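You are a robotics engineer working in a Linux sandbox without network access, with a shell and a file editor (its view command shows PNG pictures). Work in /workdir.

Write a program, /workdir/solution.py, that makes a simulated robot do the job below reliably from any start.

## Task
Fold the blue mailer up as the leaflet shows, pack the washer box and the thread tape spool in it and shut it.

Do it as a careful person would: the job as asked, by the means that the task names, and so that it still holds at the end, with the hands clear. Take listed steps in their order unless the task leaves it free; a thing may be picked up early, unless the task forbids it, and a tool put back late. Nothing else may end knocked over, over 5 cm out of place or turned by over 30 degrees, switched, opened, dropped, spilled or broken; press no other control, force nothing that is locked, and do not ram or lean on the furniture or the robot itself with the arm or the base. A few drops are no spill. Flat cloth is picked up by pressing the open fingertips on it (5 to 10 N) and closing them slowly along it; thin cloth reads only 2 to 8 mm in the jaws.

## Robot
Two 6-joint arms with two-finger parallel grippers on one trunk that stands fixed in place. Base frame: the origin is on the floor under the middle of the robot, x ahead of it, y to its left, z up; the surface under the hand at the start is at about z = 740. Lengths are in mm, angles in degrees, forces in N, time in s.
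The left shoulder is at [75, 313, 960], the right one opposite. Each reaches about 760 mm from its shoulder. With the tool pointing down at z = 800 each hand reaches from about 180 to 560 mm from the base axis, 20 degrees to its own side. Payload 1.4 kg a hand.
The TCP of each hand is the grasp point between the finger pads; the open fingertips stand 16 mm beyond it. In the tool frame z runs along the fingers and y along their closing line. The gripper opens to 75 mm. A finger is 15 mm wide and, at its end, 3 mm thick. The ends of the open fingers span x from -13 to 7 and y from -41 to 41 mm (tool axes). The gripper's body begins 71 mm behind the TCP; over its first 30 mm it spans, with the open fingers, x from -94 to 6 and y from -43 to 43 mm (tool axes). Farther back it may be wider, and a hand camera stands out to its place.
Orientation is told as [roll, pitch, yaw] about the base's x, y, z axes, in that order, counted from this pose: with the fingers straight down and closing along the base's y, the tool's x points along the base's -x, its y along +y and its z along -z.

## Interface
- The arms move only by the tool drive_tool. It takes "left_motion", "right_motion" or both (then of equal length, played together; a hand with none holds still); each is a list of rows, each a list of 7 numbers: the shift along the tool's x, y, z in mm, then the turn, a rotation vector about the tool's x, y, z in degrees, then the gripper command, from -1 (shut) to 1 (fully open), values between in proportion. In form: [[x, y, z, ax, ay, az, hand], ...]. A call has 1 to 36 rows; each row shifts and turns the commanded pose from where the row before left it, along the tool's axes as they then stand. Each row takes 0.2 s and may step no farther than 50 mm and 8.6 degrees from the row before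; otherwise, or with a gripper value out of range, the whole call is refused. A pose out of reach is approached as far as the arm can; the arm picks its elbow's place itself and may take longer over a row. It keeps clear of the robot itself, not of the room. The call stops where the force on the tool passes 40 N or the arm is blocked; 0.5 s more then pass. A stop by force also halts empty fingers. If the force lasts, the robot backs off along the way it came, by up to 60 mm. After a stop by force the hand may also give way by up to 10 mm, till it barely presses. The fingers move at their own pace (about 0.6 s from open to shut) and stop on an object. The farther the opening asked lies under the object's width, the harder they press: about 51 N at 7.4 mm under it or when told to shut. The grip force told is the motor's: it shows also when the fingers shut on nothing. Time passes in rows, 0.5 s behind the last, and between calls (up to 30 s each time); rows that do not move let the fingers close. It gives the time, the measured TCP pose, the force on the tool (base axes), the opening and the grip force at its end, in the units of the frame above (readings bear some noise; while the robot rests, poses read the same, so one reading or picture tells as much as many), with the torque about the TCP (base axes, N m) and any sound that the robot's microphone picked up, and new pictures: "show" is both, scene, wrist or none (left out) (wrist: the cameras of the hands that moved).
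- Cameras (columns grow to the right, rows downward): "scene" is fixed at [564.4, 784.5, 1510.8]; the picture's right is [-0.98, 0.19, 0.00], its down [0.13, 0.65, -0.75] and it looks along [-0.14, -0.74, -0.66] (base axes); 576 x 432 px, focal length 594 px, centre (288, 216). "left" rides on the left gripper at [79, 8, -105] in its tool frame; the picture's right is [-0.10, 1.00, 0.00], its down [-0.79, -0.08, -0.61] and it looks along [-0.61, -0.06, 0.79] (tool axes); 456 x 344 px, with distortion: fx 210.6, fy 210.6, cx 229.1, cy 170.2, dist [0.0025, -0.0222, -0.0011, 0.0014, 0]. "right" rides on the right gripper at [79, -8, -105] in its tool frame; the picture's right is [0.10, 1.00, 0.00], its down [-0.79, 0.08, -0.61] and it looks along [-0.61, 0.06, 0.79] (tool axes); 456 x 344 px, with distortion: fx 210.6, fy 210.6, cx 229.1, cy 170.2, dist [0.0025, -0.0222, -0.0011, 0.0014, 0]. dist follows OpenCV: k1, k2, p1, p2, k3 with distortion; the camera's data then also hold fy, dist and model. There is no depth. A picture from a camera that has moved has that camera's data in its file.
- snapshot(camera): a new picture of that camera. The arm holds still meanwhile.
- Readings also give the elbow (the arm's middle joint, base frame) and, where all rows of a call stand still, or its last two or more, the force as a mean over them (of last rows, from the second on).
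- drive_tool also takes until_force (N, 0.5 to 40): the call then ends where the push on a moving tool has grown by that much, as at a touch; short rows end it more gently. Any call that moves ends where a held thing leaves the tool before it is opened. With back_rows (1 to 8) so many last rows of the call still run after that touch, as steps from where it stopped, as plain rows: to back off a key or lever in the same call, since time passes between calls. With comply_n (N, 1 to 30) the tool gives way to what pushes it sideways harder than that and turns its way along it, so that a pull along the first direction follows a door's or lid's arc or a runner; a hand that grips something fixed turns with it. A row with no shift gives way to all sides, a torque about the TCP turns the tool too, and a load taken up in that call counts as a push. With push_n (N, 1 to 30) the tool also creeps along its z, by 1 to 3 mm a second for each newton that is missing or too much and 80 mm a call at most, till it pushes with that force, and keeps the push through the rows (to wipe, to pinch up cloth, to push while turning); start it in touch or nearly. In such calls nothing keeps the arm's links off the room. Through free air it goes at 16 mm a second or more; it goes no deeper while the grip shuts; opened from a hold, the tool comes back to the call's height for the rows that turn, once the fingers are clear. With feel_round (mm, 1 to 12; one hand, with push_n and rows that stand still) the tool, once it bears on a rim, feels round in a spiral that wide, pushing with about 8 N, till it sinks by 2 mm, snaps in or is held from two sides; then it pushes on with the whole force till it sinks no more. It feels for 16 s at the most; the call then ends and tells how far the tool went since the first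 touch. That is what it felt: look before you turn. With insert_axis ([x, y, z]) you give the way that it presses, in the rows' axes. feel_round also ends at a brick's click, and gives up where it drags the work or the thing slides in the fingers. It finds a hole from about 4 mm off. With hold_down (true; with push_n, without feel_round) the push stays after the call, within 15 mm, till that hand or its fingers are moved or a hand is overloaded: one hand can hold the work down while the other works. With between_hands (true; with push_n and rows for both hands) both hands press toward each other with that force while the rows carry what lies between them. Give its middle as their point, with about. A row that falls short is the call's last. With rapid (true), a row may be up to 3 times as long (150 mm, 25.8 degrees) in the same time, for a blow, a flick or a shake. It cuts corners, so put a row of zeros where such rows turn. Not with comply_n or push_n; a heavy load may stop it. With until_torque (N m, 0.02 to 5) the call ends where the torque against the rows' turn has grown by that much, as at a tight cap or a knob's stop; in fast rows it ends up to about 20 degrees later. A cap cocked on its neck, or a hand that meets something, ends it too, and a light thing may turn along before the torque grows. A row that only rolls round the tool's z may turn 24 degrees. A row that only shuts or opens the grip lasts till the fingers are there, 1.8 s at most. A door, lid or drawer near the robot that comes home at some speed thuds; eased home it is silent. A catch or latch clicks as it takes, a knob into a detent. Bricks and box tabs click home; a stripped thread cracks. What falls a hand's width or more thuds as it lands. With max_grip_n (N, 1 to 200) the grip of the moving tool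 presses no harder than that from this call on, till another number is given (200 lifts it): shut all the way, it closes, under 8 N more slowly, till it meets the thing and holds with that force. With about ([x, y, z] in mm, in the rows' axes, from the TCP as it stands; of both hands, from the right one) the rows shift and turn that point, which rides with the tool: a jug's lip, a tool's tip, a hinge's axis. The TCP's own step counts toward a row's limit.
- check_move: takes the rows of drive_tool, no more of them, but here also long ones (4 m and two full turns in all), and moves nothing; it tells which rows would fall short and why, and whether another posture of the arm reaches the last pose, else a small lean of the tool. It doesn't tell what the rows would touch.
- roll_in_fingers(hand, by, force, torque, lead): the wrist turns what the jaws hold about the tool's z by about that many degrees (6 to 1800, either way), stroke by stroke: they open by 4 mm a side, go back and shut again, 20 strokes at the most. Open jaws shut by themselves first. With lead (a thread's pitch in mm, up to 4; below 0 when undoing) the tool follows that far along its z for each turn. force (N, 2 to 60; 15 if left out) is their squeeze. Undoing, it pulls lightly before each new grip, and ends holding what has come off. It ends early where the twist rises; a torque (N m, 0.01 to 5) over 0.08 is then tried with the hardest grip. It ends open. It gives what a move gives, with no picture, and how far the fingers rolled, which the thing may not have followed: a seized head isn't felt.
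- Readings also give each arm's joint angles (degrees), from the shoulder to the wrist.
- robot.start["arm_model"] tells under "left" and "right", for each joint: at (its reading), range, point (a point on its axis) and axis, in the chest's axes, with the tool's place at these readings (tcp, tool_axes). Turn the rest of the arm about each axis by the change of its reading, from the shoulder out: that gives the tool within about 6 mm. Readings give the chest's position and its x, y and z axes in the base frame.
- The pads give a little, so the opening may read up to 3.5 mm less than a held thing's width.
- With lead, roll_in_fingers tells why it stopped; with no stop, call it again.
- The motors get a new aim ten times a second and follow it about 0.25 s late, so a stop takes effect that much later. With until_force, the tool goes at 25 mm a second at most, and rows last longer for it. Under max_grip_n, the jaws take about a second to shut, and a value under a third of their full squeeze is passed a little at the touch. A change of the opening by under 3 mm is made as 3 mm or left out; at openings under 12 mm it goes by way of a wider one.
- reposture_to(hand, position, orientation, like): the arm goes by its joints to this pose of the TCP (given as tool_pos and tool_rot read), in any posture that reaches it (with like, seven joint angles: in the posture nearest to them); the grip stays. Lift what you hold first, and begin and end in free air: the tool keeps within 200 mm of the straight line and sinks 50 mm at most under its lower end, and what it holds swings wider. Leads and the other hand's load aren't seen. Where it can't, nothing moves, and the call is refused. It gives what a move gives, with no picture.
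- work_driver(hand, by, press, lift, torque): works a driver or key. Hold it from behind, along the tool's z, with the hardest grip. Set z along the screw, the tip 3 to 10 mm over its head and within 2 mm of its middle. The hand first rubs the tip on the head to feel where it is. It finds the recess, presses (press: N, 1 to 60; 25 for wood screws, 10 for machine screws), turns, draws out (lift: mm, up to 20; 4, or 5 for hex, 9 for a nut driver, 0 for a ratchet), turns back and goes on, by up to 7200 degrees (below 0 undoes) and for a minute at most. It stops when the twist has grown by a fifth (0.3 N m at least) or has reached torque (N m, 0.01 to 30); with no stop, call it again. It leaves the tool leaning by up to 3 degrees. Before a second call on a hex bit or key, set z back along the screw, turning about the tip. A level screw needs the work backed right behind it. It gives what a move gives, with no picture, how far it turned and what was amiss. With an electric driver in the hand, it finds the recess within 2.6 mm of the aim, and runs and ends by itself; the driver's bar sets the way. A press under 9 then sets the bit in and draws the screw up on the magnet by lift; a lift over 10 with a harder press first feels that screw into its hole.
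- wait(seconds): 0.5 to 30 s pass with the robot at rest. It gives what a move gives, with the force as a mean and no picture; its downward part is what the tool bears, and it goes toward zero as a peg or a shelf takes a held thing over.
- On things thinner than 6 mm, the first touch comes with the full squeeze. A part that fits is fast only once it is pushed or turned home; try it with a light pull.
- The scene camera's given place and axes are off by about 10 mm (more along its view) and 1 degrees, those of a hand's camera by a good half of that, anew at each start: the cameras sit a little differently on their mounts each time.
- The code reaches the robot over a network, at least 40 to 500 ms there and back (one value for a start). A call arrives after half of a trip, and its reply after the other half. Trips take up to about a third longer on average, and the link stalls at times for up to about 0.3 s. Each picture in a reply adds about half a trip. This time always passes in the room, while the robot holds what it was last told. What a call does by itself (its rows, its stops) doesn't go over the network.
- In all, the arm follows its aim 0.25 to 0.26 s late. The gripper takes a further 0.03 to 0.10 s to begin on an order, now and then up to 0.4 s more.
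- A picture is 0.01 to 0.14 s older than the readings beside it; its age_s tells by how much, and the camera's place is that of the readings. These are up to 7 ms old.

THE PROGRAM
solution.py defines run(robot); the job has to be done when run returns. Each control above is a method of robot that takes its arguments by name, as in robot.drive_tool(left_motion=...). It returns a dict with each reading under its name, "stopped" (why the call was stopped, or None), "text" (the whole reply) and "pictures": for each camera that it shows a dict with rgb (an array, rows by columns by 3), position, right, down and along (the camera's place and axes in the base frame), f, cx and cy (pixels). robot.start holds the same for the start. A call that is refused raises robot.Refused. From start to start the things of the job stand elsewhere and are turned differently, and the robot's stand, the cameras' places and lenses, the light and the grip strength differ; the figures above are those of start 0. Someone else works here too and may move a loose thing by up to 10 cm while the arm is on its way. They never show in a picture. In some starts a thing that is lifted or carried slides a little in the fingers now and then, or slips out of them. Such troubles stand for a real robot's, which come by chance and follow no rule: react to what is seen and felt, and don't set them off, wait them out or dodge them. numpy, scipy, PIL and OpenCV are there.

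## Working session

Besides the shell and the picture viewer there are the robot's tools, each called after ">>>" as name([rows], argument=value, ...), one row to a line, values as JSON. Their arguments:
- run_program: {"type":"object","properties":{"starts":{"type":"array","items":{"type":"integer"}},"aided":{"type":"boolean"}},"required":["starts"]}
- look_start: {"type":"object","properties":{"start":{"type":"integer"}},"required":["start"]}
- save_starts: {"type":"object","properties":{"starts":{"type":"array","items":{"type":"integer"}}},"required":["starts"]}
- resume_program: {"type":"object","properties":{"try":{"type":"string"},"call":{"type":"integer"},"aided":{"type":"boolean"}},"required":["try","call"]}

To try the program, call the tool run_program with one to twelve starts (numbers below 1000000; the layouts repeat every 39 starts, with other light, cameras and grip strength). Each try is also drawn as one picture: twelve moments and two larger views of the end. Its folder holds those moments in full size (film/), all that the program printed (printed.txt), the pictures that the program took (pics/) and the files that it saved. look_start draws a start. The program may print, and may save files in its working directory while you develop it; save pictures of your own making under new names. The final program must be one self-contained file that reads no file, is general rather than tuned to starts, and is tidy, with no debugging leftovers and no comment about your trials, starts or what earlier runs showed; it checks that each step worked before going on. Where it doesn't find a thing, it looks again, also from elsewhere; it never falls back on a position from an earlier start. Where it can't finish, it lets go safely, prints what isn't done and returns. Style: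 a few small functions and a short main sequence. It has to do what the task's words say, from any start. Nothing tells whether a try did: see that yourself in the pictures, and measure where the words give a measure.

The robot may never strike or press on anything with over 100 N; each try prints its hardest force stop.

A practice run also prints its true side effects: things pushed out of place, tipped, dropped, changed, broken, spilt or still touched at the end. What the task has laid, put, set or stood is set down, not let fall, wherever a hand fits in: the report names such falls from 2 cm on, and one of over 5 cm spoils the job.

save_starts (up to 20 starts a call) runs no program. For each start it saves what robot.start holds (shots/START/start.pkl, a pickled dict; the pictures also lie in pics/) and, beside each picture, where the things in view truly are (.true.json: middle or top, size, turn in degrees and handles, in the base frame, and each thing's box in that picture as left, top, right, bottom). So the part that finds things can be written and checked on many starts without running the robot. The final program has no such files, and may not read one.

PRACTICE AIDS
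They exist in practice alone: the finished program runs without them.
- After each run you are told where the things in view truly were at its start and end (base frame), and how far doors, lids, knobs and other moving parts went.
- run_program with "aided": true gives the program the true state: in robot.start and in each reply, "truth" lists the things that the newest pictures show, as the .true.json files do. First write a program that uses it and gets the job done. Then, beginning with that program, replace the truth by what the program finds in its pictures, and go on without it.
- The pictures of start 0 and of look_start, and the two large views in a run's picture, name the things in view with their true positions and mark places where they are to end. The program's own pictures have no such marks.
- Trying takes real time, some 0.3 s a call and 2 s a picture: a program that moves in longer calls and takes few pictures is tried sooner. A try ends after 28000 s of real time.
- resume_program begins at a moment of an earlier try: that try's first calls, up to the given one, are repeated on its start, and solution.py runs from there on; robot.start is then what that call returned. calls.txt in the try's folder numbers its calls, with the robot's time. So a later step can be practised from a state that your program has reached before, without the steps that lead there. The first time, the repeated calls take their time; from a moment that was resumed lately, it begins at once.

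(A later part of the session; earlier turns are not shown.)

>>> run_program(starts=[18,4,0,36], aided=true)

```text
start 18: the program ran to its end; ended at 190 s after 70 calls; force stops 0; side effects: returns front is still touched; picture: runs/048_start18/film.png
truly, at the start (base frame, mm): blue mailer middle [421.0, -96.0, 741.0], turned -135.0 degrees; washer box middle [581.0, 189.0, 749.0], turned 152.0 degrees; blue mailer inside top [424.0, -99.0, 743.0], turned -135.0 degrees; thread tape spool middle [665.0, 78.0, 748.0], turned 45.0 degrees; blue mailer right front ear middle [287.0, -115.0, 741.0], turned to -0.0 degrees (shut 90.0, open 0.0); blue mailer right outer wall middle [338.0, -179.0, 741.0], turned to -0.0 degrees (shut 90.0, open 0.0); blue mailer right wall top middle [315.0, -202.0, 741.0], turned to 0.0 degrees (shut 90.0, open 0.0); blue mailer front wall middle [363.0, -37.0, 741.0], turned to 0.0 degrees (shut 90.0, open 0.0); blue mailer right inner wall middle [293.0, -224.0, 741.0], turned to 0.0 degrees (shut 90.0, open 0.0); blue mailer right back ear middle [402.0, -230.0, 741.0], turned to 0.0 degrees (shut 90.0, open 0.0); blue mailer back wall middle [480.0, -155.0, 741.0], turned to -0.0 degrees (shut 90.0, open 0.0); blue mailer left front ear middle [440.0, 39.0, 741.0], turned to -0.0 degrees (shut 90.0, open 0.0); blue mailer left outer wall middle [504.0, -13.0, 741.0], turned to -0.0 degrees (shut 90.0, open 0.0); blue mailer right lid wing middle [468.0, -282.0, 741.0], turned to 0.0 degrees (shut 90.0, open 0.0); blue mailer lid middle [537.0, -212.0, 741.0], turned to -0.0 degrees (shut 90.0, open 0.0); blue mailer left back ear middle [556.0, -77.0, 741.0], turned to 0.0 degrees (shut 90.0, open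 0.0)
truly, at the end (base frame, mm): blue mailer middle [403.0, -18.0, 742.0], turned -92.0 degrees; washer box middle [581.0, 189.0, 749.0], turned 152.0 degrees; blue mailer inside top [407.0, -19.0, 743.0], turned -92.0 degrees; thread tape spool middle [665.0, 78.0, 748.0], turned 45.0 degrees; blue mailer left front ear middle [351.0, 92.0, 769.0], turned to -1.1 degrees (shut 90.0, open 0.0); blue mailer front wall middle [348.0, -17.0, 770.0], turned to 87.0 degrees (shut 90.0, open 0.0); blue mailer left outer wall middle [407.0, 99.0, 742.0], turned to 0.4 degrees (shut 90.0, open 0.0); blue mailer left wall top middle [408.0, 131.0, 742.0], turned to -0.2 degrees (shut 90.0, open 0.0); blue mailer left back ear middle [468.0, 88.0, 768.0], turned to -1.2 degrees (shut 90.0, open 0.0); blue mailer back wall middle [464.0, -20.0, 770.0], turned to 76.7 degrees (shut 90.0, open 0.0); blue mailer left inner wall middle [409.0, 163.0, 742.0], turned to 0.5 degrees (shut 90.0, open 0.0); blue mailer left lid wing middle [486.0, 77.0, 850.0], turned to 0.0 degrees (shut 90.0, open 0.0); blue mailer lid middle [483.0, -21.0, 849.0], turned to 0.3 degrees (shut 90.0, open 0.0); blue mailer right front ear middle [344.0, -125.0, 769.0], turned to -1.1 degrees (shut 90.0, open 0.0); blue mailer right inner wall middle [397.0, -200.0, 743.0], turned to 0.5 degrees (shut 90.0, open 0.0); blue mailer right wall top middle [399.0, -168.0, 742.0], turned to 1.2 degrees (shut 90.0, open 0.0)
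truly, parts that move: blue mailer right front ear turns from 90 (shut) to 0 (open) degrees: -0 at the start, -4 to -0 on the way, -1.1 at the end; blue mailer right outer wall turns from 90 (shut) to 0 (open) degrees: -0 at the start, -0 to 2.6 on the way, 0.7 at the end; blue mailer right wall top turns from 90 (shut) to 0 (open) degrees: 0 at the start, -0.3 to 2.2 on the way, 1.2 at the end; blue mailer front wall turns from 90 (shut) to 0 (open) degrees: 0 at the start, 0 to 137.7 on the way, 87 at the end; blue mailer right inner wall turns from 90 (shut) to 0 (open) degrees: 0 at the start, 0 to 0.5 on the way, 0.5 at the end; blue mailer right back ear turns from 90 (shut) to 0 (open) degrees: 0 at the start, -3.6 to 1.4 on the way, 1.4 at the end; blue mailer back wall turns from 90 (shut) to 0 (open) degrees: -0 at the start, -0 to 137.5 on the way, 76.7 at the end; blue mailer left front ear turns from 90 (shut) to 0 (open) degrees: -0 at the start, -4 to 0.1 on the way, -1.1 at the end

start 4: the program ran to its end; ended at 214 s after 82 calls; force stops 0; side effects: returns front is still touched; picture: runs/048_start4/film.png
truly, at the start (base frame, mm): blue mailer middle [519.0, -269.0, 741.0], turned 121.0 degrees; washer box middle [595.0, 117.0, 749.0], turned 22.0 degrees; blue mailer inside top [515.0, -271.0, 743.0], turned 121.0 degrees; thread tape spool middle [679.0, -20.0, 748.0], turned 55.0 degrees; blue mailer right lid wing middle [327.0, -271.0, 741.0], turned to 0.0 degrees (shut 90.0, open 0.0); blue mailer right back ear middle [393.0, -218.0, 741.0], turned to 0.0 degrees (shut 90.0, open 0.0); blue mailer lid middle [378.0, -354.0, 741.0], turned to -0.0 degrees (shut 90.0, open 0.0); blue mailer tuck flap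 middle [312.0, -395.0, 741.0], turned to -0.0 degrees (shut 90.0, open 0.0); blue mailer back wall middle [448.0, -312.0, 741.0], turned to -0.0 degrees (shut 90.0, open 0.0); blue mailer right outer wall middle [458.0, -168.0, 741.0], turned to -0.0 degrees (shut 90.0, open 0.0); blue mailer right wall top middle [441.0, -141.0, 741.0], turned to 0.0 degrees (shut 90.0, open 0.0); blue mailer right inner wall middle [424.0, -114.0, 741.0], turned to 0.0 degrees (shut 90.0, open 0.0); blue mailer left lid wing middle [429.0, -438.0, 741.0], turned to 0.0 degrees (shut 90.0, open 0.0); blue mailer left back ear middle [505.0, -404.0, 741.0], turned to 0.0 degrees (shut 90.0, open 0.0); blue mailer right front ear middle [532.0, -134.0, 741.0], turned to -0.0 degrees (shut 90.0, open 0.0); blue mailer front wall middle [589.0, -226.0, 741.0], turned to 0.0 degrees (shut 90.0, open 0.0)
truly, at the end (base frame, mm): blue mailer middle [413.0, -76.0, 741.0], turned -97.0 degrees; washer box middle [591.0, 125.0, 749.0], turned 9.0 degrees; blue mailer inside top [417.0, -76.0, 743.0], turned -97.0 degrees; thread tape spool middle [658.0, 50.0, 748.0], turned 31.0 degrees; blue mailer left front ear middle [371.0, 39.0, 769.0], turned to -1.1 degrees (shut 90.0, open 0.0); blue mailer front wall middle [358.0, -69.0, 770.0], turned to 86.8 degrees (shut 90.0, open 0.0); blue mailer left outer wall middle [428.0, 41.0, 742.0], turned to 0.3 degrees (shut 90.0, open 0.0); blue mailer left wall top middle [432.0, 73.0, 742.0], turned to 0.2 degrees (shut 90.0, open 0.0); blue mailer left back ear middle [487.0, 25.0, 768.0], turned to -1.2 degrees (shut 90.0, open 0.0); blue mailer back wall middle [474.0, -83.0, 770.0], turned to 75.8 degrees (shut 90.0, open 0.0); blue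 mailer left inner wall middle [436.0, 105.0, 742.0], turned to 0.3 degrees (shut 90.0, open 0.0); blue mailer left lid wing middle [505.0, 12.0, 849.0], turned to 0.4 degrees (shut 90.0, open 0.0); blue mailer lid middle [493.0, -86.0, 849.0], turned to 0.5 degrees (shut 90.0, open 0.0); blue mailer right front ear middle [344.0, -176.0, 769.0], turned to -1.1 degrees (shut 90.0, open 0.0); blue mailer right inner wall middle [391.0, -256.0, 743.0], turned to 0.3 degrees (shut 90.0, open 0.0); blue mailer right wall top middle [395.0, -224.0, 742.0], turned to 1.2 degrees (shut 90.0, open 0.0)
truly, parts that move: blue mailer right lid wing turns from 90 (shut) to 0 (open) degrees: 0 at the start, 0 to 1.4 on the way, 1.2 at the end; blue mailer right back ear turns from 90 (shut) to 0 (open) degrees: 0 at the start, -3.6 to 0.2 on the way, 0.2 at the end; blue mailer lid turns from 90 (shut) to 0 (open) degrees: -0 at the start, -0.6 to 0.6 on the way, 0.5 at the end; blue mailer tuck flap turns from 90 (shut) to 0 (open) degrees: -0 at the start, -0 to 0.4 on the way, 0.4 at the end; blue mailer back wall turns from 90 (shut) to 0 (open) degrees: -0 at the start, -0 to 137.5 on the way, 75.8 at the end; blue mailer right outer wall turns from 90 (shut) to 0 (open) degrees: -0 at the start, -0 to 2.6 on the way, 0.6 at the end; blue mailer right wall top turns from 90 (shut) to 0 (open) degrees: 0 at the start, -0.4 to 2.2 on the way, 1.2 at the end; blue mailer right inner wall turns from 90 (shut) to 0 (open) degrees: 0 at the start, 0 to 0.4 on the way, 0.3 at the end

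start 0: the program ran to its end; ended at 152 s after 56 calls; force stops 0; side effects: returns front is still touched; picture: runs/048_start0/film.png
truly, at the start (base frame, mm): blue mailer middle [364.0, 16.0, 741.0], turned -137.0 degrees; washer box middle [567.0, 229.0, 749.0], turned -178.0 degrees; blue mailer inside top [366.0, 13.0, 743.0], turned -137.0 degrees; thread tape spool middle [633.0, 96.0, 748.0], turned 35.0 degrees; blue mailer right outer wall middle [278.0, -65.0, 741.0], turned to -0.0 degrees (shut 90.0, open 0.0); blue mailer right wall top middle [254.0, -87.0, 741.0], turned to 0.0 degrees (shut 90.0, open 0.0); blue mailer right front ear middle [229.0, 1.0, 741.0], turned to -0.0 degrees (shut 90.0, open 0.0); blue mailer right inner wall middle [231.0, -109.0, 741.0], turned to 0.0 degrees (shut 90.0, open 0.0); blue mailer right back ear middle [340.0, -118.0, 741.0], turned to 0.0 degrees (shut 90.0, open 0.0); blue mailer front wall middle [307.0, 76.0, 741.0], turned to -0.0 degrees (shut 90.0, open 0.0); blue mailer back wall middle [421.0, -45.0, 741.0], turned to -0.0 degrees (shut 90.0, open 0.0); blue mailer right lid wing middle [405.0, -172.0, 741.0], turned to 0.0 degrees (shut 90.0, open 0.0); blue mailer lid middle [476.0, -104.0, 741.0], turned to -0.0 degrees (shut 90.0, open 0.0); blue mailer left front ear middle [387.0, 149.0, 741.0], turned to -0.0 degrees (shut 90.0, open 0.0); blue mailer left outer wall middle [449.0, 96.0, 741.0], turned to -0.0 degrees (shut 90.0, open 0.0); blue mailer left back ear middle [499.0, 30.0, 741.0], turned to 0.0 degrees (shut 90.0, open 0.0)
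truly, at the end (base frame, mm): blue mailer middle [409.0, -3.0, 741.0], turned -91.0 degrees; washer box middle [588.0, 258.0, 749.0], turned 152.0 degrees; blue mailer inside top [413.0, -3.0, 743.0], turned -91.0 degrees; thread tape spool middle [643.0, 115.0, 748.0], turned 40.0 degrees; blue mailer left front ear middle [354.0, 106.0, 769.0], turned to -1.1 degrees (shut 90.0, open 0.0); blue mailer front wall middle [354.0, -2.0, 770.0], turned to 87.6 degrees (shut 90.0, open 0.0); blue mailer left outer wall middle [410.0, 115.0, 742.0], turned to 0.6 degrees (shut 90.0, open 0.0); blue mailer left wall top middle [410.0, 147.0, 742.0], turned to 0.5 degrees (shut 90.0, open 0.0); blue mailer left back ear middle [471.0, 105.0, 768.0], turned to -1.2 degrees (shut 90.0, open 0.0); blue mailer back wall middle [469.0, -3.0, 770.0], turned to 76.7 degrees (shut 90.0, open 0.0); blue mailer left inner wall middle [411.0, 179.0, 743.0], turned to 0.6 degrees (shut 90.0, open 0.0); blue mailer left lid wing middle [489.0, 95.0, 850.0], turned to 0.2 degrees (shut 90.0, open 0.0); blue mailer lid middle [488.0, -4.0, 849.0], turned to -0.1 degrees (shut 90.0, open 0.0); blue mailer right front ear middle [352.0, -111.0, 769.0], turned to -1.0 degrees (shut 90.0, open 0.0); blue mailer right inner wall middle [407.0, -184.0, 743.0], turned to 0.3 degrees (shut 90.0, open 0.0); blue mailer right wall top middle [407.0, -153.0, 742.0], turned to 1.2 degrees (shut 90.0, open 0.0)
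truly, parts that move: blue mailer right outer wall turns from 90 (shut) to 0 (open) degrees: -0 at the start, -0 to 2.6 on the way, 0.6 at the end; blue mailer right wall top turns from 90 (shut) to 0 (open) degrees: 0 at the start, -0.1 to 2.5 on the way, 1.2 at the end; blue mailer right front ear turns from 90 (shut) to 0 (open) degrees: -0 at the start, -4.8 to 0.2 on the way, -1 at the end; blue mailer right inner wall turns from 90 (shut) to 0 (open) degrees: 0 at the start, 0 to 0.3 on the way, 0.3 at the end; blue mailer right back ear turns from 90 (shut) to 0 (open) degrees: 0 at the start, -3.7 to 1.2 on the way, 1.2 at the end; blue mailer front wall turns from 90 (shut) to 0 (open) degrees: -0 at the start, -0 to 138.2 on the way, 87.6 at the end; blue mailer back wall turns from 90 (shut) to 0 (open) degrees: -0 at the start, -0 to 137.4 on the way, 76.7 at the end; blue mailer right lid wing turns from 90 (shut) to 0 (open) degrees: 0 at the start, 0 to 0.2 on the way, 0.2 at the end

start 36: the program ran to its end; ended at 161 s after 72 calls; force stops 0; side effects: none; picture: runs/048_start36/film.png
truly, at the start (base frame, mm): blue mailer middle [421.0, -81.0, 741.0], turned -70.0 degrees; washer box middle [493.0, 200.0, 749.0], turned 89.0 degrees; blue mailer inside top [425.0, -80.0, 743.0], turned -70.0 degrees; thread tape spool middle [637.0, 143.0, 748.0], turned 47.0 degrees; blue mailer left inner wall middle [359.0, 90.0, 741.0], turned to 0.0 degrees (shut 90.0, open 0.0); blue mailer left wall top middle [370.0, 60.0, 741.0], turned to 0.0 degrees (shut 90.0, open 0.0); blue mailer front wall middle [344.0, -109.0, 741.0], turned to 0.0 degrees (shut 90.0, open 0.0); blue mailer left outer wall middle [381.0,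 30.0, 741.0], turned to -0.0 degrees (shut 90.0, open 0.0); blue mailer right front ear middle [382.0, -211.0, 741.0], turned to -0.0 degrees (shut 90.0, open 0.0); blue mailer left back ear middle [461.0, 49.0, 741.0], turned to 0.0 degrees (shut 90.0, open 0.0); blue mailer left front ear middle [308.0, -7.0, 741.0], turned to -0.0 degrees (shut 90.0, open 0.0); blue mailer right outer wall middle [461.0, -191.0, 741.0], turned to -0.0 degrees (shut 90.0, open 0.0); blue mailer left lid wing middle [543.0, 68.0, 741.0], turned to 0.0 degrees (shut 90.0, open 0.0); blue mailer right wall top middle [472.0, -222.0, 741.0], turned to 0.0 degrees (shut 90.0, open 0.0); blue mailer back wall middle [499.0, -52.0, 741.0], turned to -0.0 degrees (shut 90.0, open 0.0); blue mailer right inner wall middle [483.0, -252.0, 741.0], turned to 0.0 degrees (shut 90.0, open 0.0)
truly, at the end (base frame, mm): blue mailer middle [411.0, 125.0, 742.0], turned -120.0 degrees; washer box middle [572.0, 225.0, 749.0], turned 61.0 degrees; blue mailer inside top [414.0, 123.0, 743.0], turned -120.0 degrees; thread tape spool middle [672.0, 155.0, 748.0], turned 69.0 degrees; blue mailer right wall top middle [335.0, -4.0, 742.0], turned to -0.3 degrees (shut 90.0, open 0.0); blue mailer left wall top middle [487.0, 255.0, 742.0], turned to -0.6 degrees (shut 90.0, open 0.0); blue mailer right inner wall middle [319.0, -31.0, 742.0], turned to 0.3 degrees (shut 90.0, open 0.0); blue mailer left inner wall middle [503.0, 282.0, 742.0], turned to 0.6 degrees (shut 90.0, open 0.0); blue mailer right outer wall middle [351.0, 24.0, 742.0], turned to -0.0 degrees (shut 90.0, open 0.0); blue mailer left outer wall middle [471.0, 227.0, 742.0], turned to 0.1 degrees (shut 90.0, open 0.0); blue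 mailer left front ear middle [396.0, 260.0, 742.0], turned to 0.3 degrees (shut 90.0, open 0.0); blue mailer right front ear middle [286.0, 73.0, 742.0], turned to 0.3 degrees (shut 90.0, open 0.0); blue mailer right back ear middle [426.0, -10.0, 742.0], turned to 0.2 degrees (shut 90.0, open 0.0); blue mailer left back ear middle [536.0, 178.0, 742.0], turned to 0.1 degrees (shut 90.0, open 0.0); blue mailer front wall middle [340.0, 167.0, 742.0], turned to 0.1 degrees (shut 90.0, open 0.0); blue mailer back wall middle [483.0, 83.0, 742.0], turned to 0.0 degrees (shut 90.0, open 0.0)
truly, parts that move: blue mailer left inner wall turns from 90 (shut) to 0 (open) degrees: 0 at the start, 0 to 0.8 on the way, 0.6 at the end; blue mailer left wall top turns from 90 (shut) to 0 (open) degrees: 0 at the start, -0.6 to 0 on the way, -0.6 at the end; blue mailer front wall turns from 90 (shut) to 0 (open) degrees: 0 at the start, 0 to 0.1 on the way, 0.1 at the end; blue mailer left outer wall turns from 90 (shut) to 0 (open) degrees: -0 at the start, -0 to 0.1 on the way, 0.1 at the end; blue mailer right front ear turns from 90 (shut) to 0 (open) degrees: -0 at the start, -0 to 0.3 on the way, 0.3 at the end; blue mailer left back ear turns from 90 (shut) to 0 (open) degrees: 0 at the start, 0 to 0.1 on the way, 0.1 at the end; blue mailer left front ear turns from 90 (shut) to 0 (open) degrees: -0 at the start, -0 to 0.3 on the way, 0.3 at the end; blue mailer right outer wall turns from 90 (shut) to 0 (open) degrees: -0 at the start, -0 to -0 on the way, -0 at the end
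FAILED slide the blank doesn't slide to the table's edge
```

```bash
cd /workdir/runs; cut -c1-210 048_start4/log.txt | sed 's/errors.*//' | grep -v "^  #.*tour\|stroke:\|survey:\|measure_arms:[0-9]* t"; echo; cut -c1-210 048_start36/log.txt | sed 's/errors.*//' | head -50
```

```text
== survey (call 0)
        true [519.0, -269.0, 741.0] 121.0 t0 
        edge -45 256 goal None 
== slide (call 7)
        true [532.0, -209.0, 742.0] 121.0 t0 
        edge -45 260 goal [ 400.2  -60.8 -135. ] 
        true [530.0, -191.0, 742.0] 134.0 t0 
        edge -45 260 goal [ 403.1  -63.6 -135. ] 
        true [526.0, -177.0, 742.0] 146.0 t0 
        edge -45 260 goal [ 403.1  -63.6 -135. ] 
        true [517.0, -156.0, 742.0] 159.0 t0 
        edge -45 260 goal [ 403.1  -63.6 -135. ] 
        true [506.0, -138.0, 742.0] 172.0 t0 
        edge -45 260 goal [ 403.1  -63.6 -135. ] 
        true [499.0, -125.0, 742.0] -176.0 t0 
        edge -45 260 goal [ 403.1  -63.6 -135. ] 
        true [491.0, -117.0, 741.0] -163.0 t0 
        edge -45 260 goal [ 403.1  -63.6 -135. ] 
        true [446.0, -78.0, 742.0] -147.0 t0 
        edge -45 260 goal [ 403.1  -63.6 -135. ] 
        true [421.0, -66.0, 742.0] -139.0 t0 
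        edge -45 260 goal [ 403.1  -63.6 -135. ] 
        true [416.0, -66.0, 742.0] -138.0 t0 
        edge -44 268 goal [ 403.1  -63.6 -135. ] 
== measure (call 38)
  LOOK 55 measure_arms:868 cpu 3.6 est [ 411.6  -66.7 -137.7] 
        true [416.0, -66.0, 742.0] -138.0 t0 
        edge -45 260 goal [ 405.2  -65.7 -135. ] 
== slide2 (call 53)
        true [414.0, -65.0, 742.0] -137.0 t0 
        edge -44 268 goal [ 403.1  -63.6 -135. ] 
== swing (call 56)
  #59 swing_floor:920 t126 r p[58. 85.  4.] e[ 3.4  0.9 -0.8] o0.0
        true [414.0, -65.0, 742.0] -137.0 t0 
  #62 swing_floor:922 t137 l p[-49. 119. 158.] e[1.1 1.5 1.2] o72.1
        true [460.0, -113.0, 795.0] -138.0 t102 front=4 back=101
  #65 swing_floor:926 t145 l p[-41. -22. 119.] e[ 3.1 -0.2 -2.3] o2.4
        true [432.0, -82.0, 786.0] -138.0 t55 front=5 back=55
  #67 swing_floor:929 t148 r p[192.  84. 151.] e[-1.1  1.2  0.5] o74.9
        true [432.0, -82.0, 786.0] -138.0 t55 front=4 back=55
== front (call 67)
  #69 crease_front:939 t155 l p[ 21. -50.  24.] e[0.9 0.9 0.7] o2.4
  #71 crease_front:945 t170 l p[-42. -57.  35.] e[ 2.   0.1 -0.3] o2.4
  #72 let_go:956 t176 l p[-177.  -86.  148.] e[ 1.7 -3.5 -2. ] o74.9
  LOOK 74 crease_front:948 cpu 1.8 est [ 401.7  -71.2 -106.9] front=82 back=41
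        true [406.0, -71.0, 741.0] -107.0 t0 front=82 back=42?
== back (call 72)
  #75 crease_back:968 t184 r p[106.  67.  28.] e[ 2.3 -4.7 -1. ] o2.1
  #76 crease_back:971 t187 r p[104.  28.  25.] e[ 0.4 -0.8  2.7] o2.4
  #78 crease_back:973 t205 r p[202. -21. 149.] e[ 1.  -1.7 -1.2] o74.9
  LOOK 80 crease_back:975 cpu 1.8 est [ 410.6  -66.5 -106.9] front=81 back=79
        true [416.0, -67.0, 741.0] -107.0 t0 front=81? back=138?
== take (call 78)
  #81 take_front_wall:981 t214 l p[-24. -64.  38.] e[-1.8  5.1  2.6] o2.4
  LOOK 82 take_front_wall:986 cpu 0.9 est [409.2 -75.4 -96.8] front=87 back=77 Lfe=-3
        true [413.0, -76.0, 742.0] -97.0 t0 front=87 back=76
end 213.7 cpu 27

== survey (call 0)
  #1 survey:760 t4 r p[ 349. -341.  970.] e[-1.1 -1.1 -0.1] o75.0 | l p[349. 339. 970.] e[-1.  -0.9  0.4] o75.0
  #4 survey:760 t6 r p[ 379. -140.  968.] e[-0.6 -0.2 -2. ] o75.0 | l p[379. 141. 969.] e[-0.7  1.4 -1.3] o75.0
  #7 survey:760 t9 r p[ 450. -260.  960.] e[ 0.4  0.4 -0.3] o75.0 | l p[449. 259. 959.] e[-0.8 -1.4 -1. ] o75.0
  LOOK 9 survey:767 cpu 2.0 est [411.7 -84.8 -70.8] 
        true [421.0, -81.0, 741.0] -70.0 t0 
        edge -46 104 goal None 
== slide (call 7)
  #11 stroke:846 t23 r p[-61.  -7. 129.] e[ 2.6  3.5 -1.4] o74.8 | l p[-61. 259. 127.] e[ 2.3 -0.3 -3. ] o74.8
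  LOOK 13 stroke:848 cpu 0.9 est [442.  -32.1 -72. ] 
        true [444.0, -25.0, 742.0] -71.0 t0 
        edge -45 116 goal [ 400.3  132.5 -122. ] 
  #14 stroke:846 t31 r p[100. -36. 128.] e[ 4.1  2.3 -2.4] o75.0 | l p[-181.   74.  128.] e[ 1.1  0.2 -2.1] o75.0
  LOOK 16 stroke:848 cpu 1.0 est [447.    2.3 -86.5] 
        true [450.0, 7.0, 742.0] -86.0 t0 
        edge -46 112 goal [ 403.8  129.  -122. ] 
  #17 stroke:846 t38 r p[101. -45. 128.] e[ 3.3  2.1 -1.7] o74.8 | l p[-179.   66.  128.] e[ 1.4  0.2 -1.8] o75.0
  LOOK 19 stroke:848 cpu 1.1 est [ 455.6   30.4 -101.2] 
        true [457.0, 36.0, 742.0] -100.0 t0 
        edge -46 112 goal [ 405.9  126.8 -122. ] 
  #20 stroke:846 t47 r p[ 75. -96. 128.] e[ 1.3  3.5 -2.1] o75.0 | l p[-212.  -11.  129.] e[ 1.   1.1 -1.2] o75.0
  LOOK 22 stroke:848 cpu 1.0 est [ 426.2   87.9 -114.1] 
        true [427.0, 93.0, 742.0] -113.0 t0 
        edge -45 116 goal [ 405.9  126.8 -122. ] 
  #23 stroke:846 t54 r p[121. -54. 129.] e[ 0.4  4.  -0.8] o74.5 | l p[-176.  -16.  129.] e[ 0.9  0.7 -1.3] o75.0
  LOOK 25 stroke:848 cpu 1.0 est [ 412.1  115.  -119.8] 
        true [413.0, 120.0, 742.0] -119.0 t0 
        edge -45 116 goal [ 403.8  128.9 -122. ] 
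  #26 stroke:846 t61 r p[142. -15. 129.] e[-0.3  5.2 -1.5] o74.8 | l p[-155.   -7.  128.] e[ 3.3  1.1 -1.6] o74.8
  LOOK 28 stroke:848 cpu 1.1 est [ 411.5  116.4 -120.1] 
        true [412.0, 121.0, 742.0] -120.0 t0 
        edge -45 116 goal [ 403.8  128.9 -122. ] 
  #29 stroke:846 t67 r p[143. -14. 128.] e[ 0.4  4.2 -1.8] o75.0 | l p[-157.   -7.  129.] e[ 0.2  1.  -1.5] o75.0
  LOOK 31 stroke:848 cpu 1.1 est [ 410.9  118.  -120.5] 
        true [411.0, 123.0, 742.0] -120.0 t0 
        edge -45 116 goal [ 403.8  128.9 -122. ] 
  #32 stroke:846 t74 r p[144. -11. 128.] e[-0.1  4.8 -2. ] o75.0 | l p[-154.   -6.  129.] e[ 1.8  1.4 -0.7] o75.0
  LOOK 34 stroke:848 cpu 1.2 est [ 410.7  118.4 -120.6] 
        true [411.0, 123.0, 742.0] -120.0 t0 
        edge -45 116 goal [ 403.8  128.9 -122. ] 
  #35 stroke:846 t81 r p[144. -11. 128.] e[ 0.1  4.1 -1.7] o75.0 | l p[-153.   -6.  129.] e[ 2.2  1.2 -0.7] o75.0
  LOOK 37 stroke:848 cpu 1.2 est [ 410.9  118.6 -120.6] 
        true [411.0, 123.0, 742.0] -120.0 t0 
        edge -45 116 goal [ 403.8  128.9 -122. ] 
  #38 stroke:846 t87 r p[144. -10. 128.] e[-0.2  5.1 -1.9] o74.8 | l p[-154.   -7.  129.] e[ 1.7  0.4 -0.7] o75.0
  LOOK 40 stroke:848 cpu 1.3 est [ 410.6  118.7 -120.6] 
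        true [411.0, 123.0, 742.0] -120.0 t0 
        edge -45 116 goal [ 403.8  128.9 -122. ] 
  #41 stroke:846 t94 r p[144.  -9. 129.] e[-0.8  5.3 -1.2] o75.0 | l p[-153.   -7.  128.] e[ 2.2  0.8 -2.4] o75.0
  LOOK 43 stroke:848 cpu 1.3 est [ 410.8  118.9 -120.6] 
```

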